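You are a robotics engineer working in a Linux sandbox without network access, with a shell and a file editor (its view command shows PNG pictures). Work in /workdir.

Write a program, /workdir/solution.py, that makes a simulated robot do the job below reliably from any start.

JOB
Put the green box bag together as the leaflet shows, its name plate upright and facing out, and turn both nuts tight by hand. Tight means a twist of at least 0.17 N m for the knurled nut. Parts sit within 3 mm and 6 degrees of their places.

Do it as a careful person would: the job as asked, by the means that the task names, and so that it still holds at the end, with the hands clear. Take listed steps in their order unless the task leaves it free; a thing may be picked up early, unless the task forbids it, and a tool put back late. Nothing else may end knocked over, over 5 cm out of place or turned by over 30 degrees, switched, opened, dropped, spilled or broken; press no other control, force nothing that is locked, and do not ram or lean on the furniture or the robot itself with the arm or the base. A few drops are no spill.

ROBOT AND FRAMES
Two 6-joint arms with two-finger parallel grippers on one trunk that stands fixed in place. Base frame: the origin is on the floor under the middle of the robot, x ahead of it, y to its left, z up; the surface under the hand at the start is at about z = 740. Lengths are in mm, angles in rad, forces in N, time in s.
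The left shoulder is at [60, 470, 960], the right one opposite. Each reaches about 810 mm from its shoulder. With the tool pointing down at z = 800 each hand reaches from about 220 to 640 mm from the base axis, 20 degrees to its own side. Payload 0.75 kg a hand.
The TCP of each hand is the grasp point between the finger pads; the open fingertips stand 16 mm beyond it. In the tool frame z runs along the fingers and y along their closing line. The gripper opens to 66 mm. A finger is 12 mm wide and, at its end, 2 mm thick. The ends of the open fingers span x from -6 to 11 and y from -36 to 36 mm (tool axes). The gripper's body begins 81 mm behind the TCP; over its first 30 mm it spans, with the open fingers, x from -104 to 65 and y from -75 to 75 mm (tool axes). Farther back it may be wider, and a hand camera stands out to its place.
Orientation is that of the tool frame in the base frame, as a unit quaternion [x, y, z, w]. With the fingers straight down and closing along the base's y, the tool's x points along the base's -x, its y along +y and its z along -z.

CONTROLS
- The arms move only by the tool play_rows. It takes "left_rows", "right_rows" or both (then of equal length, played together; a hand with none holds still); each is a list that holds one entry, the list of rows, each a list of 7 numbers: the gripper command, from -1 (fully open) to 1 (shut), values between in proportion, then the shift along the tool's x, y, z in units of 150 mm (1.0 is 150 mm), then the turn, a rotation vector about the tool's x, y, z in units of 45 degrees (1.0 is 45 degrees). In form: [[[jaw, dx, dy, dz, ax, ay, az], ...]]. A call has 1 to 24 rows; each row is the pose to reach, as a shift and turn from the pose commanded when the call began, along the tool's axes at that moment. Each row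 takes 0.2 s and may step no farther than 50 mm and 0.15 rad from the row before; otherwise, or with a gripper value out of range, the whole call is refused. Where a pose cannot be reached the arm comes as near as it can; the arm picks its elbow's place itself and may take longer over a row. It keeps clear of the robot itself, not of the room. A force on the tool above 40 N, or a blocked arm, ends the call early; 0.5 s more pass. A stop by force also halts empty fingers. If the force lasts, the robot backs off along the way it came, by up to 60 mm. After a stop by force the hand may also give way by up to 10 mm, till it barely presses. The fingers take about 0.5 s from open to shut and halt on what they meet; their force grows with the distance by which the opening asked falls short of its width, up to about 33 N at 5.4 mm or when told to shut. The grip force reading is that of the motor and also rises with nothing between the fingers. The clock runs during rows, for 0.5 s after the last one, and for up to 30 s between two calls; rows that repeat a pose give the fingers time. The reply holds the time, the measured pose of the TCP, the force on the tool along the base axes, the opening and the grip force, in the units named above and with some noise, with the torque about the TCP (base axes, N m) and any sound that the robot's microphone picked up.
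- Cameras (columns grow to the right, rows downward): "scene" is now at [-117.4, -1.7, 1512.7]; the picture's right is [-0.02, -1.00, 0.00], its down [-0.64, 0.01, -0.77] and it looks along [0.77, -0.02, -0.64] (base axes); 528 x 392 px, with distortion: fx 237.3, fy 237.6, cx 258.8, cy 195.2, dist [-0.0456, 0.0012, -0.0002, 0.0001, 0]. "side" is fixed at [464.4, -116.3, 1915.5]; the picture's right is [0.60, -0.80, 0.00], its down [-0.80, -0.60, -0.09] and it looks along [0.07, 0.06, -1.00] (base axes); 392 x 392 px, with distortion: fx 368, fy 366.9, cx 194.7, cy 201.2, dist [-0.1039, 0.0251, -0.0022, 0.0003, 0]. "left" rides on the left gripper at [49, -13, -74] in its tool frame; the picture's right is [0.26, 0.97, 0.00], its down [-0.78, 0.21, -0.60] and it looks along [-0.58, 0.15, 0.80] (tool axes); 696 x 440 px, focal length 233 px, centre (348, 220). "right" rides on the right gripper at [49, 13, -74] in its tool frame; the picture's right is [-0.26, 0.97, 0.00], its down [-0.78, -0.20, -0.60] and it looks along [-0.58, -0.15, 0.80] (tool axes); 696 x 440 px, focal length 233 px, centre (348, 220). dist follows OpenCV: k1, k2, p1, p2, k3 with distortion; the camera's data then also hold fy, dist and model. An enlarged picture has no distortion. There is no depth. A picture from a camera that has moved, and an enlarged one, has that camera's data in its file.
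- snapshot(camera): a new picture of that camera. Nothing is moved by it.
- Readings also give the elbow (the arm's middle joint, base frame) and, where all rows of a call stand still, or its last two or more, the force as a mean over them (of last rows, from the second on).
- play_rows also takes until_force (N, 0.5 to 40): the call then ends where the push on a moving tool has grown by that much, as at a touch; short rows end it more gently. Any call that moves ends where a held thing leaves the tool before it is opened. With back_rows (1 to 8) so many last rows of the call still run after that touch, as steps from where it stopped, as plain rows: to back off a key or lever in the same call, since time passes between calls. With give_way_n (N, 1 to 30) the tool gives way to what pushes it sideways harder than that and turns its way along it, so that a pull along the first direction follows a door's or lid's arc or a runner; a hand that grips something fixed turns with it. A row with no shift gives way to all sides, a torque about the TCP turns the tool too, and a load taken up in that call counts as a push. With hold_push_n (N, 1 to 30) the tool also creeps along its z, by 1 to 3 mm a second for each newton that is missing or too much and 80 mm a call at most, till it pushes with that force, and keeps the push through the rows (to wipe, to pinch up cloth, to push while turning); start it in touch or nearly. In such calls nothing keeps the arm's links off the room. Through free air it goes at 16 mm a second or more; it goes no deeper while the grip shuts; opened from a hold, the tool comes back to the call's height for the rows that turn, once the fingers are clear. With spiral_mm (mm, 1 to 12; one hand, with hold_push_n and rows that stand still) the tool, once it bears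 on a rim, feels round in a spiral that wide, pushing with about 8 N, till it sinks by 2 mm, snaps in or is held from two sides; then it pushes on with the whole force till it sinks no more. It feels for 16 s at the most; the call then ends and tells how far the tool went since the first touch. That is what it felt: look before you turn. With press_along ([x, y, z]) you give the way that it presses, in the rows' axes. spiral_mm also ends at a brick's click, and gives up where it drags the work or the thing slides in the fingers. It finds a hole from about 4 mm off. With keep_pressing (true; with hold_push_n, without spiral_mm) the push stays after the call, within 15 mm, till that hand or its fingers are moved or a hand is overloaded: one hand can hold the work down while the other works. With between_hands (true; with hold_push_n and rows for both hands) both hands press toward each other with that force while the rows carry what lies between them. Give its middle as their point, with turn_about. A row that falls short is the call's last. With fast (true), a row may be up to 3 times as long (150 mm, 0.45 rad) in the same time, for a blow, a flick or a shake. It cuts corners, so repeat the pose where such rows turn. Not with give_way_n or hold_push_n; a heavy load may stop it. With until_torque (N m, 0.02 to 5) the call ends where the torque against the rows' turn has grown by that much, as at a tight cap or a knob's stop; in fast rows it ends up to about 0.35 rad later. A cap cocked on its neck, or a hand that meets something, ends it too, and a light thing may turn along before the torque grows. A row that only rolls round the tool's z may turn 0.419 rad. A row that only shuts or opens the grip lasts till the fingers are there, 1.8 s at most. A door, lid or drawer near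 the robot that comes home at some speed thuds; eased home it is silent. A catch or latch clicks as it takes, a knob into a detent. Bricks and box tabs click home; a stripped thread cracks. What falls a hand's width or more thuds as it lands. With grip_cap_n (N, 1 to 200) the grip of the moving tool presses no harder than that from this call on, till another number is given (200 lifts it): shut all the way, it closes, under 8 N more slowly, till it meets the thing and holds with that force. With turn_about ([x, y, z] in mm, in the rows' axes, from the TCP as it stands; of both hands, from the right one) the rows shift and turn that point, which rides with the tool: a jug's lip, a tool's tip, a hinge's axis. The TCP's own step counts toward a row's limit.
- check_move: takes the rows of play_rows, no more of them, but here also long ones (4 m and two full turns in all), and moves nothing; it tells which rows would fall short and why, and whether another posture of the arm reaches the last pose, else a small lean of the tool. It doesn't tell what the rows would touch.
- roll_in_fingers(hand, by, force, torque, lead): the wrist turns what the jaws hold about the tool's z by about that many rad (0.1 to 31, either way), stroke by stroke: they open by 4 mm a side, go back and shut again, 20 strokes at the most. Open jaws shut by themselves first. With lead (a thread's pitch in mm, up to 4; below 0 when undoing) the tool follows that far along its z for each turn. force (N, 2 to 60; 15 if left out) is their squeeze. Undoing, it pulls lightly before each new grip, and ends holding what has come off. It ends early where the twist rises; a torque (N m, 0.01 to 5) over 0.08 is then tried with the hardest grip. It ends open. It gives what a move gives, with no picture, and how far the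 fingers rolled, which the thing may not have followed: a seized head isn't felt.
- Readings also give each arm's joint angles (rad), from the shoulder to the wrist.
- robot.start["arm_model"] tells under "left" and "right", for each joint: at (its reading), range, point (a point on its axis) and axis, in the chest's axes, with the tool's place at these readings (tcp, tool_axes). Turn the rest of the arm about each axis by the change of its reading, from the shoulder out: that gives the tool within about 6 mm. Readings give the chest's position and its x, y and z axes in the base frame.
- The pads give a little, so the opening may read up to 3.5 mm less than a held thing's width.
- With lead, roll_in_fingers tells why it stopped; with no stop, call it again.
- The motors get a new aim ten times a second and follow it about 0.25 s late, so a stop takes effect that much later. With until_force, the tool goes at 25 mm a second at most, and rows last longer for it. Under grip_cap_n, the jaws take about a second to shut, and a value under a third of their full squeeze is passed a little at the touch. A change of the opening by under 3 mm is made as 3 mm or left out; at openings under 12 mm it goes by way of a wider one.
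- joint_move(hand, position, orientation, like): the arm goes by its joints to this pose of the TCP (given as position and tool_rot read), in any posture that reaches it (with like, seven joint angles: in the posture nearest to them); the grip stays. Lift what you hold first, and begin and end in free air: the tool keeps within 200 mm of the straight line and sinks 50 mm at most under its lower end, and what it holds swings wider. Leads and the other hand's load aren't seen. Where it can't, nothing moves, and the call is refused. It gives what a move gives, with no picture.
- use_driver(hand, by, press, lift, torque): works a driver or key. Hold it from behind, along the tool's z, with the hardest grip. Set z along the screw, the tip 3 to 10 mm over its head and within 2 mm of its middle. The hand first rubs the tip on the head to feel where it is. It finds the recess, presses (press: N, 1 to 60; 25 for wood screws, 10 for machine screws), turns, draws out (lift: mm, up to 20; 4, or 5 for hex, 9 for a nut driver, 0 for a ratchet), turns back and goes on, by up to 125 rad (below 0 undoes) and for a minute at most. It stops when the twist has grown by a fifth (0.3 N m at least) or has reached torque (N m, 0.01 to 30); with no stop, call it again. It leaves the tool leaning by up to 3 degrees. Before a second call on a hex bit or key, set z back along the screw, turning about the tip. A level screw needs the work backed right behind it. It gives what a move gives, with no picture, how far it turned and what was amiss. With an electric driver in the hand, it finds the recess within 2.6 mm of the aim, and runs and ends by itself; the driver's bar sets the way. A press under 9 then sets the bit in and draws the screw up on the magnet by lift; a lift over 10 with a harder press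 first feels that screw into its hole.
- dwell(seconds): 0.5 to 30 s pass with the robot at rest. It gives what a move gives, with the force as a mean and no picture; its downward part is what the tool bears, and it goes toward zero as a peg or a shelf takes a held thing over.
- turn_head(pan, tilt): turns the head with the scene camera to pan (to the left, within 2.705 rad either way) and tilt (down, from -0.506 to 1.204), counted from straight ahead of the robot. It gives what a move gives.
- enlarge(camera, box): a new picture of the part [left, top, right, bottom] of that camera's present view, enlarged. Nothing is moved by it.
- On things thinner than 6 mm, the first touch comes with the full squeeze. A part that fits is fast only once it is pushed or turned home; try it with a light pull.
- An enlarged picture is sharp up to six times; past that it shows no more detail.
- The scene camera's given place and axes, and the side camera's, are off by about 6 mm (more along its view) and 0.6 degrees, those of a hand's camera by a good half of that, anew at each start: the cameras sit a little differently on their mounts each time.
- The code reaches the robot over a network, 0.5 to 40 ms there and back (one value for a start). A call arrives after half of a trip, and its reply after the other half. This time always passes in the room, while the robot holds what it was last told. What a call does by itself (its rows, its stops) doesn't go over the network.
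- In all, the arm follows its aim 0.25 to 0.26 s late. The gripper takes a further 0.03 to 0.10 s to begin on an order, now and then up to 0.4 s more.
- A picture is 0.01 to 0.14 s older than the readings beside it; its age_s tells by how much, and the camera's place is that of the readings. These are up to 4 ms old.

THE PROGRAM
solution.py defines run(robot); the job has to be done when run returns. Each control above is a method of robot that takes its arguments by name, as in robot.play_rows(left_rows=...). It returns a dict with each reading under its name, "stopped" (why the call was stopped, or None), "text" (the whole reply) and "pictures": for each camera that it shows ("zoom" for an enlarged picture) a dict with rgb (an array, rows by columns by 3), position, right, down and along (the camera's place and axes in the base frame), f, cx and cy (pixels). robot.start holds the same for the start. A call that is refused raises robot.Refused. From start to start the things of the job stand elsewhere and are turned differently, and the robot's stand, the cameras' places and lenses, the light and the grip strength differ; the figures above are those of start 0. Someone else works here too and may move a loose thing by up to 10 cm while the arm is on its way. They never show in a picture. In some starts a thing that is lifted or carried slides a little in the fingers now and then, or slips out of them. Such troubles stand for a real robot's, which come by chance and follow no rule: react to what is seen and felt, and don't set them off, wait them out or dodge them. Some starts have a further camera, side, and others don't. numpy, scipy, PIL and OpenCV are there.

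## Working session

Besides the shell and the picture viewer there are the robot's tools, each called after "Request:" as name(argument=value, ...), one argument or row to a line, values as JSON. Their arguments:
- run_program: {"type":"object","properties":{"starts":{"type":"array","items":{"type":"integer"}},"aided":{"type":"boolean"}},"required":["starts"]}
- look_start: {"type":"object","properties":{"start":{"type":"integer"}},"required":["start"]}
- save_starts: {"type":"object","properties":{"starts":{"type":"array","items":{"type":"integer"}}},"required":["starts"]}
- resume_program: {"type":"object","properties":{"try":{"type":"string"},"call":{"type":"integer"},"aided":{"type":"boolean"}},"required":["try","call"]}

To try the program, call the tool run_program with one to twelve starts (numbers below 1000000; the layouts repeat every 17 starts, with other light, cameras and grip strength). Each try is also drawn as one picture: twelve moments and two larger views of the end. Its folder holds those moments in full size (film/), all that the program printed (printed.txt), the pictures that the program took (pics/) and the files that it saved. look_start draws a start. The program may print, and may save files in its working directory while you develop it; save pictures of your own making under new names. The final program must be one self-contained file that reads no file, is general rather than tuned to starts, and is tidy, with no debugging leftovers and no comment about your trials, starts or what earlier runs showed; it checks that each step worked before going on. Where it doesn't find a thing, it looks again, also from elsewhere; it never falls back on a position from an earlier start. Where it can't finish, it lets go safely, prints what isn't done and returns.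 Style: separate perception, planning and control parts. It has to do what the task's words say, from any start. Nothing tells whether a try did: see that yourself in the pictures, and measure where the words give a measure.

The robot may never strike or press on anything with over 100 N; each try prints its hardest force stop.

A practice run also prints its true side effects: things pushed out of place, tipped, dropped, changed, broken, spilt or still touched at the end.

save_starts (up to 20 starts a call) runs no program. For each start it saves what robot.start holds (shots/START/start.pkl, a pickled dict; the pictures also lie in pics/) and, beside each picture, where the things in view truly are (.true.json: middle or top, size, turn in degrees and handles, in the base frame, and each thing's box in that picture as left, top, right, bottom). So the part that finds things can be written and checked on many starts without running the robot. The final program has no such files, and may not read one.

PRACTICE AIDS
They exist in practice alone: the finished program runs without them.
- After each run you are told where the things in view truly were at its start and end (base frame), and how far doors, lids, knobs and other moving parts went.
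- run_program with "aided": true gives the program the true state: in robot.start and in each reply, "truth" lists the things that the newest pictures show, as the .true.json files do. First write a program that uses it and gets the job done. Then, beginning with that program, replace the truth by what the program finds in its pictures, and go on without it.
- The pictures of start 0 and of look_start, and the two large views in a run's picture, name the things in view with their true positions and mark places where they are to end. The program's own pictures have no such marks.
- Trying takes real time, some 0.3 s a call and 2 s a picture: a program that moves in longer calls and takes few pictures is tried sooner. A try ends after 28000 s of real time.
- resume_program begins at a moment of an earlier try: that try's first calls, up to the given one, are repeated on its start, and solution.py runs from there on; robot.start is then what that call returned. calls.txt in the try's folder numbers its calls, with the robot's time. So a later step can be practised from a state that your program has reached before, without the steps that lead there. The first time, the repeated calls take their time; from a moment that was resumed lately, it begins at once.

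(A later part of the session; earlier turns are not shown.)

Request:
run_program(
  starts=[3,13],
)

```text
start 3: the program ran to its end; ended at 153 s after 241 calls; force stops 0; side effects: none; picture: runs/006_start3/film.png
truly, at the start (base frame, mm): bag lining middle [599.0, 172.0, 788.0], turned 144.0 degrees; divider middle [393.0, 278.0, 791.0], turned -83.0 degrees; divider middle [401.0, 211.0, 791.0], turned -83.0 degrees; mirror panel middle [410.0, 140.0, 790.0], turned -83.0 degrees; name plate middle [419.0, 72.0, 762.0], turned -83.0 degrees; bag rim middle [416.0, -352.0, 757.0], turned -104.0 degrees; bag handle middle [563.0, -286.0, 776.0], turned -86.0 degrees; leather washer middle [622.0, -232.0, 744.0], turned 41.0 degrees; leather washer middle [319.0, -195.0, 744.0], turned 73.0 degrees; knurled nut middle [263.0, -13.0, 751.0], turned 49.0 degrees; knurled nut middle [317.0, 200.0, 751.0], turned 123.0 degrees; box bag middle [466.0, -100.0, 807.0], turned -90.0 degrees; panel holder middle [406.0, 177.0, 752.0], turned -83.0 degrees; rim rest middle [416.0, -352.0, 747.0], turned -104.0 degrees
truly, at the end (base frame, mm): bag lining middle [599.0, 172.0, 788.0], turned 144.0 degrees; divider middle [393.0, 278.0, 791.0], turned -83.0 degrees; divider middle [401.0, 211.0, 791.0], turned -83.0 degrees; mirror panel middle [410.0, 140.0, 790.0], turned -83.0 degrees; name plate middle [419.0, 72.0, 762.0], turned -83.0 degrees; bag rim middle [416.0, -352.0, 757.0], turned -104.0 degrees; bag handle middle [563.0, -286.0, 776.0], turned -86.0 degrees; leather washer middle [622.0, -232.0, 744.0], turned 41.0 degrees; leather washer middle [319.0, -195.0, 744.0], turned 73.0 degrees; knurled nut middle [263.0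, -13.0, 751.0], turned 49.0 degrees; knurled nut middle [317.0, 200.0, 751.0], turned 123.0 degrees; rim rest middle [416.0, -352.0, 747.0], turned -104.0 degrees; panel holder middle [406.0, 177.0, 752.0], turned -83.0 degrees
[ 1.02  0.59  1.15  0.1   1.26 -0.58]
0 2:3 3:3 5:3 6:3 8:3 9:5 8:5 6:5 5:5 3:5 2:3 0:2 -2:0 -3:0 -5:-2 -6:-4 -8:-5 -9:-7 -8:-7 -6:-7 -5:-7 -3:-7 -2:-4 0:-2 others [12. 11. 18.  3.  8.  9.]
1 3:14 6:14 9:16 12:16 15:17 18:24 21:28 24:30 27:37 30:37 27:37 24:37 21:37 18:37 15:37 12:37 9:37 6:37 3:35 0:35 -3:35 -6:33 -9:26 -12:24 -15:21 -18:21 -21:16 -24:16 -27:10 -30:7 -27:7 -24:5 -21:5 -18:5 -15:5 -12:5 -9:5 -6:5 -3:5 0:9 others [ 2. 32.  9.  5. 11.  7.]
2 2:7 4:8 6:8 8:15 10:15 12:15 14:15 16:15 18:15 20:19 22:21 24:31 22:31 20:31 18:29 16:26 14:22 12:22 10:22 8:21 6:10 4:10 2:8 0:8 -2:8 -4:7 -6:1 -8:-9 -10:-6 -12:-6 -14:-7 -16:-7 -18:-7 -20:-9 -22:-14 -24:-14 -22:-14 -20:-14 -18:-14 -16:-14 -14:-7 -12:-7 -10:-2 -8:-2 -6:0 -4:1 -2:1 0:1 others [ 0.  6. 45.  3. 14.  0.]
3 2:-2 4:-2 6:-2 8:-2 10:10 12:10 14:10 16:10 14:10 12:10 10:10 8:10 6:10 4:9 2:9 0:-0 -2:-2 -4:-2 -6:-5 -8:-5 -10:-9 -12:-9 -14:-12 -16:-12 -14:-12 -12:-12 -10:-12 -8:-12 -6:-9 -4:-7 -2:-7 0:-7 others [ 0.  2.  7. 22.  7.  2.]
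4 2:2 3:2 5:4 6:4 8:4 9:11 11:11 12:11 11:11 9:11 8:11 6:11 5:4 3:4 2:4 0:4 -2:4 -3:-1 -5:-1 -6:-1 -8:-1 -9:-3 -11:-5 -12:-5 -11:-5 -9:-5 -8:-5 -6:-7 -5:-8 -3:-5 -2:-5 0:-5 others [ 0.  1.  2.  7. 19.  0.]
5 2:-1 4:-1 6:-1 8:6 10:6 8:6 6:6 4:6 2:2 0:2 -2:2 -4:0 -6:0 -8:0 -10:0 -8:0 -6:0 -4:0 -2:0 0:0 others [ 0.  1.  2.  5. 11.  7.]
right [231, -323, 756] [(-90, 20), (-45, 20)] 4
every row is in reach
right [231, -283, 756] [(-90, 0), (-90, 20), (-45, 0), (-45, 20), (0, 0), (45, 0), (90, 0), (135, 0)] 11
right hand would fall short: row 2 (row 2: the arm would meet the robot's body; short by 54.0 mm and 0.0 rad; no clear posture reaches the last pose from here; it does with the tool turned by [0.0, 0.
left [224, 231, 760] [(-135, 0), (-135, 20), (-90, 0), (-45, 0), (0, 0), (0, 20), (45, 0), (45, 20), (90, 0), (90, 20), (180, 0), (180, 20)] 12
left hand would fall short: row 2 (row 2: the arm would meet the robot's body; short by 25.0 mm and 0.0 rad; no clear posture reaches the last pose from here; it does with the tool turned by [0.175, 0
left [233, 137, 760] [(-135, 0), (-90, 0), (-45, 0), (0, 0), (0, 20), (45, 0), (45, 20), (90, 0), (90, 20), (135, 0), (135, 20), (180, 0), (180, 20)] 14
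left hand would fall short: row 1, 2 (row 1: joint 6 at its end (1 is at the shoulder); short by 43.0 mm and 0.314 rad; no clear posture reaches the last pose from here; it does with the tool turned b

start 13: the program ran to its end; ended at 160 s after 241 calls; force stops 0; side effects: none; picture: runs/006_start13/film.png
truly, at the start (base frame, mm): bag lining middle [309.0, 310.0, 788.0], turned -3.0 degrees; divider middle [575.0, 312.0, 791.0], turned -70.0 degrees; divider middle [599.0, 248.0, 791.0], turned -70.0 degrees; mirror panel middle [624.0, 181.0, 790.0], turned -70.0 degrees; name plate middle [648.0, 117.0, 762.0], turned -70.0 degrees; bag rim middle [552.0, -357.0, 757.0], turned -87.0 degrees; bag handle middle [651.0, -321.0, 776.0], turned -87.0 degrees; leather washer middle [444.0, -82.0, 744.0], turned -18.0 degrees; leather washer middle [434.0, -185.0, 744.0], turned -55.0 degrees; knurled nut middle [453.0, 103.0, 751.0], turned -84.0 degrees; knurled nut middle [233.0, 137.0, 751.0], turned 117.0 degrees; box bag middle [516.0, -50.0, 807.0], turned -90.0 degrees; rim rest middle [552.0, -357.0, 747.0], turned -87.0 degrees
truly, at the end (base frame, mm): bag lining middle [309.0, 310.0, 788.0], turned -3.0 degrees; divider middle [575.0, 312.0, 791.0], turned -70.0 degrees; divider middle [599.0, 248.0, 791.0], turned -70.0 degrees; mirror panel middle [624.0, 181.0, 790.0], turned -70.0 degrees; name plate middle [648.0, 117.0, 762.0], turned -70.0 degrees; bag rim middle [552.0, -357.0, 757.0], turned -87.0 degrees; bag handle middle [651.0, -321.0, 776.0], turned -87.0 degrees; leather washer middle [444.0, -82.0, 744.0], turned -18.0 degrees; leather washer middle [434.0, -185.0, 744.0], turned -55.0 degrees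; knurled nut middle [453.0, 103.0, 751.0], turned -84.0 degrees; knurled nut middle [233.0, 137.0, 751.0], turned 117.0 degrees; rim rest middle [552.0, -357.0, 747.0], turned -87.0 degrees
8:5 9:9 8:9 6:9 5:9 3:5 2:5 0:3 -2:2 -3:-2 -5:-4 -6:-5 -8:-7 -9:-9 -8:-9 -6:-9 -5:-9 -3:-5 -2:-5 0:-4 others [18.  4.  5.  5.  3.  7.]
1 3:14 6:14 9:14 12:16 15:23 18:24 21:24 24:35 27:37 30:37 27:37 24:37 21:37 18:37 15:37 12:37 9:37 6:37 3:37 0:37 -3:37 -6:35 -9:24 -12:24 -15:21 -18:17 -21:16 -24:16 -27:12 -30:12 -27:12 -24:10 -21:9 -18:9 -15:9 -12:9 -9:9 -6:9 -3:9 0:9 others [ 4. 28.  5.  5. 10.  5.]
2 2:8 4:8 6:8 8:10 10:14 12:17 14:17 16:21 18:21 20:22 22:24 24:28 22:28 20:28 18:28 16:21 14:21 12:21 10:21 8:21 6:15 4:14 2:14 0:14 -2:10 -4:10 -6:5 -8:5 -10:3 -12:0 -14:-6 -16:-6 -18:-6 -20:-9 -22:-11 -24:-13 -22:-13 -20:-13 -18:-13 -16:-13 -14:-13 -12:-6 -10:-6 -8:-4 -6:0 -4:1 -2:1 0:1 others [ 0.  7. 41.  5. 12.  2.]
3 2:-2 4:-2 6:-2 8:7 10:7 12:7 14:12 16:12 14:12 12:12 10:12 8:9 6:9 4:9 2:-0 0:-0 -2:-0 -4:-0 -6:-0 -8:-9 -10:-9 -12:-9 -14:-9 -16:-12 -14:-12 -12:-12 -10:-12 -8:-12 -6:-12 -4:-7 -2:-7 0:-7 others [ 0.  0.  2. 24.  9.  2.]
4 2:0 3:2 5:4 6:4 8:4 9:13 11:13 12:13 11:13 9:13 8:13 6:7 5:7 3:7 2:7 0:7 -2:4 -3:4 -5:4 -6:4 -8:-3 -9:-3 -11:-3 -12:-3 -11:-3 -9:-3 -8:-5 -6:-5 -5:-5 -3:-8 -2:-7 0:-5 others [ 0.  1.  5.  9. 21.  2.]
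5 2:0 4:0 6:0 8:0 10:6 8:6 6:6 4:6 2:6 0:4 -2:4 -4:4 -6:4 -8:4 -10:4 -8:4 -6:4 -4:4 -2:4 0:4 others [0. 0. 1. 5. 4. 6.]
right [231, -323, 756] [(-90, 20), (-45, 20)] 4
right hand would fall short: row 2 (row 2: the arm would meet the robot's body; short by 64.0 mm and 0.0 rad; no clear posture reaches the last pose from here; it does with the tool turned by [0.017, 
right [231, -283, 756] [(-90, 0), (-90, 20), (-45, 0), (-45, 20), (0, 0), (45, 0), (90, 0), (135, 0)] 11
right hand would fall short: row 2 (row 2: the arm would meet the robot's body; short by 45.0 mm and 0.0 rad; no clear posture reaches the last pose from here; it does with the tool turned by [-0.192,
left [224, 231, 760] [(-135, 0), (-135, 20), (-90, 0), (-45, 0), (0, 0), (0, 20), (45, 0), (45, 20), (90, 0), (90, 20), (180, 0), (180, 20)] 12
left hand would fall short: row 1, 2 (row 1: joint 6 at its end (1 is at the shoulder); short by 56.0 mm and 0.785 rad; another posture of the arm reaches the last pose)
left [233, 137, 760] [(-135, 0), (-90, 0), (-45, 0), (0, 0), (0, 20), (45, 0), (45, 20), (90, 0), (90, 20), (135, 0), (135, 20), (180, 0), (180, 20)] 14
left hand would fall short: row 2 (row 2: the arm would meet the robot's body; short by 38.0 mm and 0.0 rad; no clear posture reaches the last pose from here; it does with the tool turned by [0.192, 0
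```

```bash
cd /workdir && ls -la . src exp runs && cat mk.sh && wc -l src/*.py exp/*.py *.py
```

```text
.:
total 176
drwxr-xr-x  9 agent agent  4096 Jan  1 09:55 .
drwxr-xr-x 22 root  root   4096 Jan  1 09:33 ..
drwxr-xr-x  2 agent agent  4096 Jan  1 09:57 __pycache__
-rw-r--r--  1 agent agent  2283 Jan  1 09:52 ba.py
-rw-r--r--  1 agent agent 62449 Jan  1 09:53 bagcams.pkl
-rw-r--r--  1 agent agent  1437 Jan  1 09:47 dev.py
drwxr-xr-x  2 agent agent  4096 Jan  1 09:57 exp
-rw-r--r--  1 agent agent  1074 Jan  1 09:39 k0.py
-rwxr-xr-x  1 agent agent   229 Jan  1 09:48 mk.sh
-rw-r--r--  1 agent agent   855 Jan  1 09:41 mont.py
drwxr-xr-x  2 agent agent  4096 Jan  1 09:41 pics
drwxr-xr-x  8 agent agent  4096 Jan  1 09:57 runs
drwxr-xr-x 19 agent agent  4096 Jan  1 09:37 shots
-rw-r--r--  1 agent agent 29368 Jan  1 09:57 solution.py
drwxr-xr-x  2 agent agent  4096 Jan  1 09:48 src
drwxr-xr-x  3 agent agent  4096 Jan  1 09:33 start0
-rw-r--r--  1 agent agent   704 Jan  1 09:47 t1.py
-rw-r--r--  1 agent agent  1315 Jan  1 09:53 t2.py
-rw-r--r--  1 agent agent  1621 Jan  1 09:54 t3.py
-rw-r--r--  1 agent agent   679 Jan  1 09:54 t4.py
-rw-r--r--  1 agent agent  3129 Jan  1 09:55 t5.py

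exp:
total 36
drwxr-xr-x 2 agent agent 4096 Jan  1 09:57 .
drwxr-xr-x 9 agent agent 4096 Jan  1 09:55 ..
-rw-r--r-- 1 agent agent 1632 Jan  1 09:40 e1.py
-rw-r--r-- 1 agent agent 1618 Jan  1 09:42 e2.py
-rw-r--r-- 1 agent agent 2020 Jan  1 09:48 e3.py
-rw-r--r-- 1 agent agent 1389 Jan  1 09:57 e4.py
-rw-r--r-- 1 agent agent 3835 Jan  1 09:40 lib0.py
-rw-r--r-- 1 agent agent 2907 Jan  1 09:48 lib1.py
-rw-r--r-- 1 agent agent 3089 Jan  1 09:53 models0.py

runs:
total 32
drwxr-xr-x 8 agent agent 4096 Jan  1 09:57 .
drwxr-xr-x 9 agent agent 4096 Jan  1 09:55 ..
drwxr-xr-x 4 agent agent 4096 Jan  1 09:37 002_start0
drwxr-xr-x 4 agent agent 4096 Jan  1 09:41 003_start0
drwxr-xr-x 4 agent agent 4096 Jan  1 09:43 004_start0
drwxr-xr-x 4 agent agent 4096 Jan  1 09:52 005_start0
drwxr-xr-x 4 agent agent 4096 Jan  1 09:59 006_start13
drwxr-xr-x 4 agent agent 4096 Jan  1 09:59 006_start3

src:
total 40
drwxr-xr-x 2 agent agent  4096 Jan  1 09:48 .
drwxr-xr-x 9 agent agent  4096 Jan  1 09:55 ..
-rw-r--r-- 1 agent agent  1796 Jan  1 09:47 a_geometry.py
-rw-r--r-- 1 agent agent  7190 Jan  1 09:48 b_shapes.py
-rw-r--r-- 1 agent agent 13100 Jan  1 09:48 d_fit.py
-rw-r--r-- 1 agent agent  2986 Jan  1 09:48 f_arm.py
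#!/bin/bash
# mk.sh LASTLETTER extra files...
u=$1; shift
fs=$(for f in src/*.py; do b=$(basename $f); [[ "${b:0:1}" < "$u" || "${b:0:1}" == "$u" ]] && echo $f; done)
cat $fs "$@" > solution.py; python3 -m py_compile solution.py
   81 src/a_geometry.py
  138 src/b_shapes.py
  240 src/d_fit.py
   68 src/f_arm.py
   29 exp/e1.py
   31 exp/e2.py
   37 exp/e3.py
   24 exp/e4.py
   63 exp/lib0.py
   44 exp/lib1.py
   47 exp/models0.py
   32 ba.py
   26 dev.py
   22 k0.py
   17 mont.py
  595 solution.py
   10 t1.py
   15 t2.py
   24 t3.py
   11 t4.py
   40 t5.py
 1594 total
```

```bash
cd /workdir && cat src/a_geometry.py src/b_shapes.py src/d_fit.py
```

```text
import numpy as np
import cv2
from scipy.spatial import ConvexHull
from scipy.spatial.transform import Rotation

# =============================================================================
# Geometry: poses are 4 x 4 matrices, lengths in mm, angles in rad
# =============================================================================

DEG = np.pi / 180
UP = np.array([0.0, 0.0, 1.0])


def turn(vector):
    return cv2.Rodrigues(np.asarray(vector, float))[0]


def rot_x(angle):
    return turn([angle, 0, 0])


def rot_y(angle):
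    return turn([0, angle, 0])


def rot_z(angle):
    return turn([0, 0, angle])


def turn_vector(matrix):
    return Rotation.from_matrix(matrix).as_rotvec()


def pose(place=(0, 0, 0), axes=None):
    result = np.eye(4)
    result[:3, 3] = place
    if axes is not None:
        result[:3, :3] = axes
    return result


def shift(x=0.0, y=0.0, z=0.0):
    return pose((x, y, z))


def inverse(a):
    return pose(-a[:3, :3].T @ a[:3, 3], a[:3, :3].T)


def apply(a, points):
    return np.asarray(points, float) @ a[:3, :3].T + a[:3, 3]


def nudged(a, step):
    """The pose after a shift step[:3] and a turn step[3:] about its own origin, both in base axes."""
    return pose(a[:3, 3] + step[:3], turn(step[3:]) @ a[:3, :3])


def step_between(a, b):
    """The step that nudges a into b."""
    return np.r_[b[:3, 3] - a[:3, 3], turn_vector(b[:3, :3] @ a[:3, :3].T)]


def yaw_of(a):
    return np.arctan2(a[1, 0], a[0, 0])


def wrapped(angle, period=2 * np.pi):
    return (angle + period / 2) % period - period / 2


def norm(vectors):
    return np.linalg.norm(vectors, axis=-1)


def unit(vectors):
    return vectors / (norm(vectors)[..., None] + 1e-12)


def skew(v):
    return np.array([[0, -v[2], v[1]], [v[2], 0, -v[0]], [-v[1], v[0], 0]])


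# =============================================================================
# Perception 1: shapes made of convex pieces, and their edges
# =============================================================================

# Typical colour, and whether faces that look up are reliably the brighter ones.
MATERIALS = {
    "table": ((185, 172, 160), False), "green": ((42, 78, 52), True), "red": ((135, 24, 32), True),
    "brass": ((160, 112, 38), False), "tan": ((165, 122, 80), True), "steel": ((105, 120, 125), True),
    "glass": ((175, 170, 165), False), "amber": ((165, 78, 28), False), "black": ((30, 28, 28), False),
    "hole": ((70, 50, 25), False),
}
MATERIAL = {name: i for i, name in enumerate(MATERIALS)}


def tone(rgb):
    """Two log colour ratios and the log brightness: differences in them don't depend on the light."""
    r, g, b = np.moveaxis(np.log(np.maximum(np.asarray(rgb, np.float32), 0) + 8), -1, 0)
    return np.stack([r - g, g - b, (r + g + b) / 3], -1)


TONES = tone([colour for colour, _ in MATERIALS.values()])
MATTE = np.array([matte for _, matte in MATERIALS.values()])


def box(xs, ys, zs):
    return np.array([(x, y, z) for x in xs for y in ys for z in zs], float)


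def rounded_box(xs, ys, zs, radius):
    arc = np.linspace(0, np.pi / 2, 5)
    ball = np.array([(np.cos(a) * np.cos(b), np.sin(a) * np.cos(b), np.sin(b)) for a in arc for b in arc[:-1]]
                    + [(0, 0, 1)])
    low, high = np.min([xs, ys, zs], 1), np.max([xs, ys, zs], 1)
    core = (high - low) / 2 - radius
    return np.vstack([(low + high) / 2 + sign * (core + radius * ball) for sign in box(*[(-1, 1)] * 3)])


def circle(x, y, z, radius, sides=32):
    a = np.arange(sides) * 2 * np.pi / sides
    return np.c_[x + radius * np.cos(a), y + radius * np.sin(a), np.full(sides, z)]


def lathe(x, y, profile, sides=32):
    return np.vstack([circle(x, y, z, radius, sides) for radius, z in profile])


def mirrored(points, x=1, y=1):
    return points * np.array([x, y, 1])


class Shape:
    """pieces: (material, points) of convex pieces. marks: (material, other material, loop, face normal) of
    outlines on a flat face, running anticlockwise round the first material."""

    def __init__(self, pieces, marks=(), grain=2.0, keep=None):
        self.points = np.vstack([p for _, p in pieces] + [m[2] for m in marks])
        self.materials = [MATERIAL[m] for m, _ in pieces]
        self.planes, self.bounds = [], []
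        edges, first = [], 0
        for piece, (material, points) in enumerate(pieces):
            hull = ConvexHull(points)
            self.planes.append(hull.equations[np.unique(hull.equations.round(4), axis=0, return_index=True)[1]])
            self.bounds.append((points.min(0), points.max(0)))
            for face, corners in enumerate(hull.simplices):
                for k, other in enumerate(hull.neighbors[face]):
                    a, b = hull.equations[face, :3], hull.equations[other, :3]
                    if other > face and a @ b < 0.9999:
                        edges.append((*(np.delete(corners, k) + first), *a, *b, MATERIAL[material], -1, piece))
            first += len(points)
        for material, other, loop, normal in marks:
            for k in range(len(loop)):
                edges.append((first + k, first + (k + 1) % len(loop), *normal, *normal,
                              MATERIAL[material], MATERIAL[other], -1))
            first += len(loop)
        self._cut(np.array(edges), grain, keep)

    def _cut(self, edges, grain, keep):
        """Cuts the edges into short bits and leaves out those where two pieces join."""
        ends = edges[:, :2].astype(int)
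        lengths = norm(self.points[ends[:, 1]] - self.points[ends[:, 0]])
        counts = np.ceil(lengths / grain).astype(int)
        index = np.repeat(np.arange(len(edges)), counts)
        share = np.concatenate([(np.arange(n) + 0.5) / n for n in counts])
        a, b = self.points[ends[index, 0]], self.points[ends[index, 1]]
        at, n1, n2 = a + share[:, None] * (b - a), edges[index, 2:5], edges[index, 5:8]
        beside = unit(n2 - n1 * np.sum(n1 * n2, 1)[:, None]), unit(n1 - n2 * np.sum(n1 * n2, 1)[:, None])
        free = ~(self.contains(at + 0.2 * n2 - 0.05 * beside[1]) | self.contains(at + 0.2 * n1 - 0.05 * beside[0]))
        if keep is not None:
            free &= keep(at)
        index = index[free]
        self.ends, self.share = ends[index], share[free]
        self.at, self.along, self.n1, self.n2 = at[free], unit(b - a)[free], n1[free], n2[free]
        self.length = (lengths / counts)[index]
        self.inner, self.outer, self.piece = edges[index, 8:].astype(int).T
        self.sharp = np.sum(self.n1 * self.n2, 1) < 0.8

    def contains(self, points):
        inside = np.zeros(len(points), bool)
        for planes, (low, high) in zip(self.planes, self.bounds):
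            near = np.flatnonzero(((points > low) & (points < high)).all(1))
            inside[near] |= (points[near] @ planes[:, :3].T + planes[:, 3]).max(1) < 0
        return inside

    def cast(self, eye, rays, skip=-1):
        """Where eye + t * ray first meets the shape, but for each ray's piece to skip: t, material and normal."""
        first, material, normal = np.full(len(rays), np.inf), np.zeros(len(rays), int), np.zeros((len(rays), 3))
        rays = np.where(np.abs(rays) < 1e-9, 1e-9, rays)
        for piece, (planes, (low, high), stuff) in enumerate(zip(self.planes, self.bounds, self.materials)):
            t1, t2 = (low - eye) / rays, (high - eye) / rays
            near = np.flatnonzero((np.minimum(t1, t2).max(1) < np.maximum(t1, t2).min(1)) & (skip != piece))
            if not len(near):
                continue
            rate = rays[near] @ planes[:, :3].T
            t = -(planes[:, :3] @ eye + planes[:, 3]) / np.where(np.abs(rate) < 1e-9, 1e-9, rate)
            entries = np.where(rate <= -1e-9, t, -np.inf)
            enter, leave = entries.max(1), np.where(rate > -1e-9, t, np.inf).min(1)
            hit = (enter < leave) & (enter > 0) & (enter < first[near])
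            first[near[hit]], material[near[hit]] = enter[hit], stuff
            normal[near[hit]] = planes[entries[hit].argmax(1), :3]
        return first, material, normal

    def edges_seen_from(self, eye):
        """Bits of outline, crease and mark that face the eye; with each the normal of its nearer face, the way
        across it that leads off that face, and whether it is outline."""
        view = unit(eye - self.at)
        c1, c2 = np.sum(self.n1 * view, 1), np.sum(self.n2 * view, 1)
        outline = c1 * c2 < 0
        mark = self.outer >= 0
        index = np.flatnonzero(outline | ((np.minimum(c1, c2) > 0.08) & (self.sharp | mark)))
        swap = (c2 > c1)[index, None]
        near, far = np.where(swap, self.n2[index], self.n1[index]), np.where(swap, self.n1[index], self.n2[index])
        off = np.cross(self.along[index], near)
        off *= np.where(mark[index] | (np.sum(off * far, 1) > 0), 1, -1)[:, None]
        across = unit(np.cross(self.along[index], view[index]))
        across *= np.sign(np.sum(across * off, 1))[:, None]
        return index, near, far, across, outline[index]


# =============================================================================
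# Perception 3: fitting shapes to the edges in pictures
# =============================================================================

class Picture:
    """A picture without distortion."""

    def __init__(self, data):
        rgb = np.ascontiguousarray(data["rgb"][..., :3])
        self.f, self.centre = float(data["f"]), np.array([data["cx"], data["cy"]], float) - 0.5
        if "dist" in data:
            lens = np.array([[self.f, 0, self.centre[0]], [0, data["fy"], self.centre[1]], [0, 0, 1]])
            plain = np.array([[self.f, 0, self.centre[0]], [0, self.f, self.centre[1]], [0, 0, 1]])
            rgb = cv2.undistort(rgb, lens, np.asarray(data["dist"], float), None, plain)
        self.rgb = rgb
        self.smooth = cv2.GaussianBlur(rgb.astype(np.float32), (0, 0), 0.7)
        self.size = np.array(rgb.shape[1::-1])
        u, _, v = np.linalg.svd(np.array([data["right"], data["down"], data["along"]], float).T)
        self.given = pose(data["position"], u @ v)

    def pixels(self, eye, points):
        local = apply(inverse(eye), points)
        return self.centre + self.f * local[..., :2] / np.maximum(local[..., 2:], 1.0)

    def rays(self, eye, pixels):
        flat = (np.asarray(pixels, float) - self.centre) / self.f
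        return np.concatenate([flat, np.ones_like(flat[..., :1])], -1) @ eye[:3, :3].T

    def holds(self, pixels, margin=3):
        return ((pixels > margin) & (pixels < self.size - 1 - margin)).all(-1)

    def colours(self, pixels):
        """Colours at a table (two axes) of pixels."""
        return cv2.remap(self.smooth, np.ascontiguousarray(pixels, np.float32), None, cv2.INTER_LINEAR,
                         borderMode=cv2.BORDER_REPLICATE)


def cast(bodies, origin, rays, own=None, skip=-1):
    """First hits of rays on (shape, pose) bodies: t, material and normal. The table is what is left."""
    first, material, normal = np.full(len(rays), np.inf), np.zeros(len(rays), int), np.zeros((len(rays), 3))
    for shape, place in bodies:
        t, m, n = shape.cast(apply(inverse(place), origin), rays @ place[:3, :3], skip if place is own else -1)
        nearer = t < first
        first[nearer], material[nearer], normal[nearer] = t[nearer], m[nearer], n[nearer] @ place[:3, :3].T
    return first, material, normal


class Edges:
    """Sample points on the edges of one body that a picture should show, and the change of tone across each."""

    def __init__(self, picture, eye, shape, place, bodies, most=350, margin=1.5):
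        origin, axes = eye[:3, 3], place[:3, :3]
        index, near, far, across, outline = shape.edges_seen_from(apply(inverse(place), origin))
        points = apply(place, shape.at[index])
        depth = (points - origin) @ eye[:3, 2]
        span = shape.length[index] * norm(np.cross(shape.along[index] @ axes.T, unit(points - origin)))
        span *= picture.f / np.maximum(depth, 1) * (picture.holds(picture.pixels(eye, points)) & (depth > 25))
        total = np.cumsum(span)
        spacing = max(4.0, span.sum() / (2 * most))
        pick = np.flatnonzero(np.diff(np.floor(total / spacing), prepend=0) > 0)
        index, points, depth, outline = index[pick], points[pick], depth[pick], outline[pick]
        near, far, across = near[pick] @ axes.T, far[pick] @ axes.T, across[pick] @ axes.T
        aside = across * (margin * depth / picture.f)[:, None]
        rays = np.vstack([points + aside, points, points - aside]) - origin
        t, material, normal = cast(bodies, origin, rays, place, np.tile(shape.piece[index], 3))
        clear = (1 - t.reshape(3, -1)) * norm(points - origin)
        seen = (clear[1] < 0.6) & (clear.max(0) < 1.0 + 6 * norm(aside))
        m_out, n_out = material[:len(index)], normal[:len(index)]
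        inner = shape.inner[index]
        outer = np.where(outline, m_out, np.where(shape.outer[index] >= 0, shape.outer[index], inner))
        change = TONES[outer] - TONES[inner]
        shading = 0.5 * (np.where(outline, n_out[:, 2], far[:, 2]) - near[:, 2])
        change[:, 2] = np.where(inner == outer, shading * MATTE[inner], change[:, 2])
        self.index, self.points, self.change = index[seen], points[seen], change[seen]
        self.same, self.scale = (inner == outer)[seen], picture.f / depth[seen]
        self.pixels = picture.pixels(eye, self.points)
        tangent = unit(picture.pixels(eye, self.points + 0.1 * shape.along[self.index] @ axes.T) - self.pixels)
        self.normal = tangent[:, ::-1] * [1, -1]
        outward = picture.pixels(eye, self.points + 0.1 * across[seen]) - self.pixels
        self.normal *= np.sign(np.sum(self.normal * outward, 1))[:, None]
        flat = (self.pixels - picture.centre) / picture.f
        self.slope = (np.c_[self.normal, -np.sum(self.normal * flat, 1)] * self.scale[:, None]) @ eye[:3, :3].T
        self.picture = picture

    def __len__(self):
        return len(self.points)

    def profiles(self, reach):
        """For each sample and each offset across it (pixels): how well an edge there fits, and its exact offset."""
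        offsets = np.arange(-reach - 3, reach + 4)
        line = self.pixels[:, None] + offsets[None, :, None] * self.normal[:, None]
        tangent = self.normal[:, None, ::-1] * [1, -1]
        strip = sum(self.picture.colours(line + k * tangent) for k in (-2.4, -1.2, 0, 1.2, 2.4)) / 5
        steep = norm(strip[:, 2:] - strip[:, :-2])
        before, here, after = steep[:, 1:-3], steep[:, 2:-2], steep[:, 3:-1]
        peak = (here >= before) & (here > after)
        exact = offsets[3:-3] + np.where(peak, 0.5 * (after - before) / (2 * here - before - after + 1e-6), 0)
        contrast = np.maximum(here - 2.5, 0) / (strip[:, 3:-3].mean(2) + 30)
        tones = tone(strip)
        found = (tones[:, 6:] + tones[:, 5:-1] - tones[:, :-6] - tones[:, 1:-5]) / 2
        stress = np.where(self.same[:, None], [0.0, 0.0, 1.0], [1.0, 1.0, 0.06])
        size = np.sum(self.change ** 2 * stress, 1)
        part = np.sum(found * (self.change * stress)[:, None], 2) / (size[:, None] + 1e-6)
        agree = np.where(self.same[:, None], np.clip(0.3 + part * 4, 0, 0.8), np.clip(part * 2.5, 0.03, 1))
        agree = np.where(size[:, None] < 0.03, 0.5, agree)
        return peak * agree * contrast / (contrast + 0.06) * self.picture.holds(line[:, 3:-3], 1), exact


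class Fit:
    """Finds the poses of some frames from pictures and from what is known beforehand.

    Cameras and bodies ride on frames. A tie says where one frame is in another (or in the base), and how surely."""

    def __init__(self):
        self.frames, self.free, self.ties, self.bodies, self.views = {None: np.eye(4)}, [], [], {}, []
        self.support, self.count, self.covariance = {}, {}, None

    def frame(self, name, place, spread=None, within=None):
        """A frame; with spread (six standard deviations in the axes of within, or a covariance) it is sought."""
        self.frames[name] = place.copy()
        if spread is not None:
            self.free.append(name)
            spread = np.asarray(spread, float)
            covariance = np.diag(spread ** 2) if spread.ndim == 1 else spread
            self.ties.append((within, name, inverse(self.frames[within]) @ place,
                              np.linalg.cholesky(np.linalg.inv(covariance)).T))

    def body(self, name, shape, frame, offset=np.eye(4)):
        self.bodies[name] = shape, frame, offset

    def view(self, picture, frame, offset, names):
        self.views.append((picture, frame, offset, names))

    def spread_of(self, name):
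        k = 6 * self.free.index(name)
        return self.covariance[k:k + 6, k:k + 6]

    def _add(self, rows, frame, block):
        if frame in self.free:
            k = 6 * self.free.index(frame)
            rows[:, k:k + 6] += block

    def _prior(self):
        size = 6 * len(self.free)
        information, pull = np.zeros((size, size)), np.zeros(size)
        for parent, child, expected, root in self.ties:
            a, b = self.frames[parent], self.frames[child]
            back = np.kron(np.eye(2), a[:3, :3].T)
            lever = np.eye(6)
            lever[:3, 3:] = -skew(b[:3, 3] - a[:3, 3])
            rows = np.zeros((6, size))
            self._add(rows, child, root @ back)
            self._add(rows, parent, -root @ back @ lever)
            information += rows.T @ rows
            pull -= rows.T @ root @ step_between(expected, inverse(a) @ b)
        return information, pull

    def edges(self, most=350):
        """For each view and body: its name, its edges, and how they move (pixels) as the free frames move."""
        placed = {name: (shape, self.frames[frame] @ offset) for name, (shape, frame, offset) in self.bodies.items()}
        for picture, frame, offset, names in self.views:
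            for name in names:
                edges = Edges(picture, self.frames[frame] @ offset, *placed[name], placed.values(), most)
                if len(edges):
                    rows = np.zeros((len(edges), 6 * len(self.free)))
                    for mover, sign in ((self.bodies[name][1], 1), (frame, -1)):
                        lever = edges.points - self.frames[mover][:3, 3]
                        self._add(rows, mover, sign * np.c_[edges.slope, np.cross(lever, edges.slope)])
                    yield name, edges, rows

    def _move(self, step):
        for k, name in enumerate(self.free):
            self.frames[name] = nudged(self.frames[name], step[6 * k:6 * k + 6])

    def search(self):
        """A wide search among the poses that the ties allow, by rounds of random trials that close in."""
        groups = list(self.edges(200))
        if not groups:
            return
        information, pull = self._prior()
        covariance = np.linalg.inv(information)
        rows = np.vstack([r for _, _, r in groups])
        reach = int(np.clip(3 * np.sqrt(np.sum(rows @ covariance * rows, 1)).max(), 8, 110))
        scores = np.vstack([edges.profiles(reach)[0] for _, edges, _ in groups]).astype(np.float32)
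        rng, mean, base = np.random.default_rng(0), np.zeros(len(pull)), np.arange(len(rows)) * scores.shape[1]
        covariance = covariance * 1.5
        for _ in range(9):
            blur = np.clip(0.25 * np.median(np.sqrt(np.sum(rows @ covariance * rows, 1))), 1.0, 8.0)
            soft = scores.copy()
            for k in range(1, int(2.5 * blur) + 1):
                fade = np.float32(np.exp(-0.5 * (k / blur) ** 2))
                soft[:, k:] = np.maximum(soft[:, k:], fade * scores[:, :-k])
                soft[:, :-k] = np.maximum(soft[:, :-k], fade * scores[:, k:])
            soft[:, [0, -1]] = 0
            trials = rng.multivariate_normal(mean, covariance, 1500, method="eigh")
            trials[0] = mean
            cells = np.clip(trials @ rows.T + reach + 0.5, 0, 2 * reach).astype(int)
            merit = 150 * soft.ravel()[cells + base].mean(1)
            merit += trials @ pull - 0.5 * np.sum(trials @ information * trials, 1)
            best = trials[np.argsort(-merit)[:40]]
            mean = best[:15].mean(0)
            covariance = 0.9 * (best - mean).T @ (best - mean) / len(best) + 0.1 * covariance
        self._move(mean)

    def refine(self, widths=(4.0, 2.0, 1.2)):
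        """Least squares on the edges nearest to where they are expected, within ever smaller widths (pixels)."""
        for width in widths:
            groups = list(self.edges())
            information, pull = self._prior()
            self.covariance = np.linalg.inv(information)
            self.support, self.count = dict.fromkeys(self.bodies, 0.0), dict.fromkeys(self.bodies, 0)
            if not groups:
                return
            rows = np.vstack([r for _, _, r in groups])
            scale = np.concatenate([edges.scale for _, edges, _ in groups])
            scores, exact = (np.vstack(x) for x in zip(*[e.profiles(int(3 * width) + 3) for _, e, _ in groups]))
            noise = np.hypot(0.4, 0.12 * scale)
            window = np.hypot(width, noise)[:, None]
            step = np.zeros(len(pull))
            for _ in range(6):
                chance = scores * np.exp(-0.5 * ((exact - (rows @ step)[:, None]) / window) ** 2)
                best = chance.max(1)
                target = np.sum(chance ** 3 * exact, 1) / (np.sum(chance ** 3, 1) + 1e-12)
                weight = best / (6 * noise ** 2)
                total = information + rows.T @ (rows * weight[:, None])
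                step = np.linalg.solve(total, pull + rows.T @ (weight * target))
            self._move(step)
            self.covariance = np.linalg.inv(total)
            owner = np.concatenate([[name] * len(edges) for name, edges, _ in groups])
            for name in {name for name, _, _ in groups}:
                self.support[name] = float(np.mean(best[owner == name] > 0.15))
                self.count[name] = int(np.sum(best[owner == name] > 0.15))

    def solve(self, searches=1):
        for _ in range(searches):
            self.search()
        self.refine()
        return self
```

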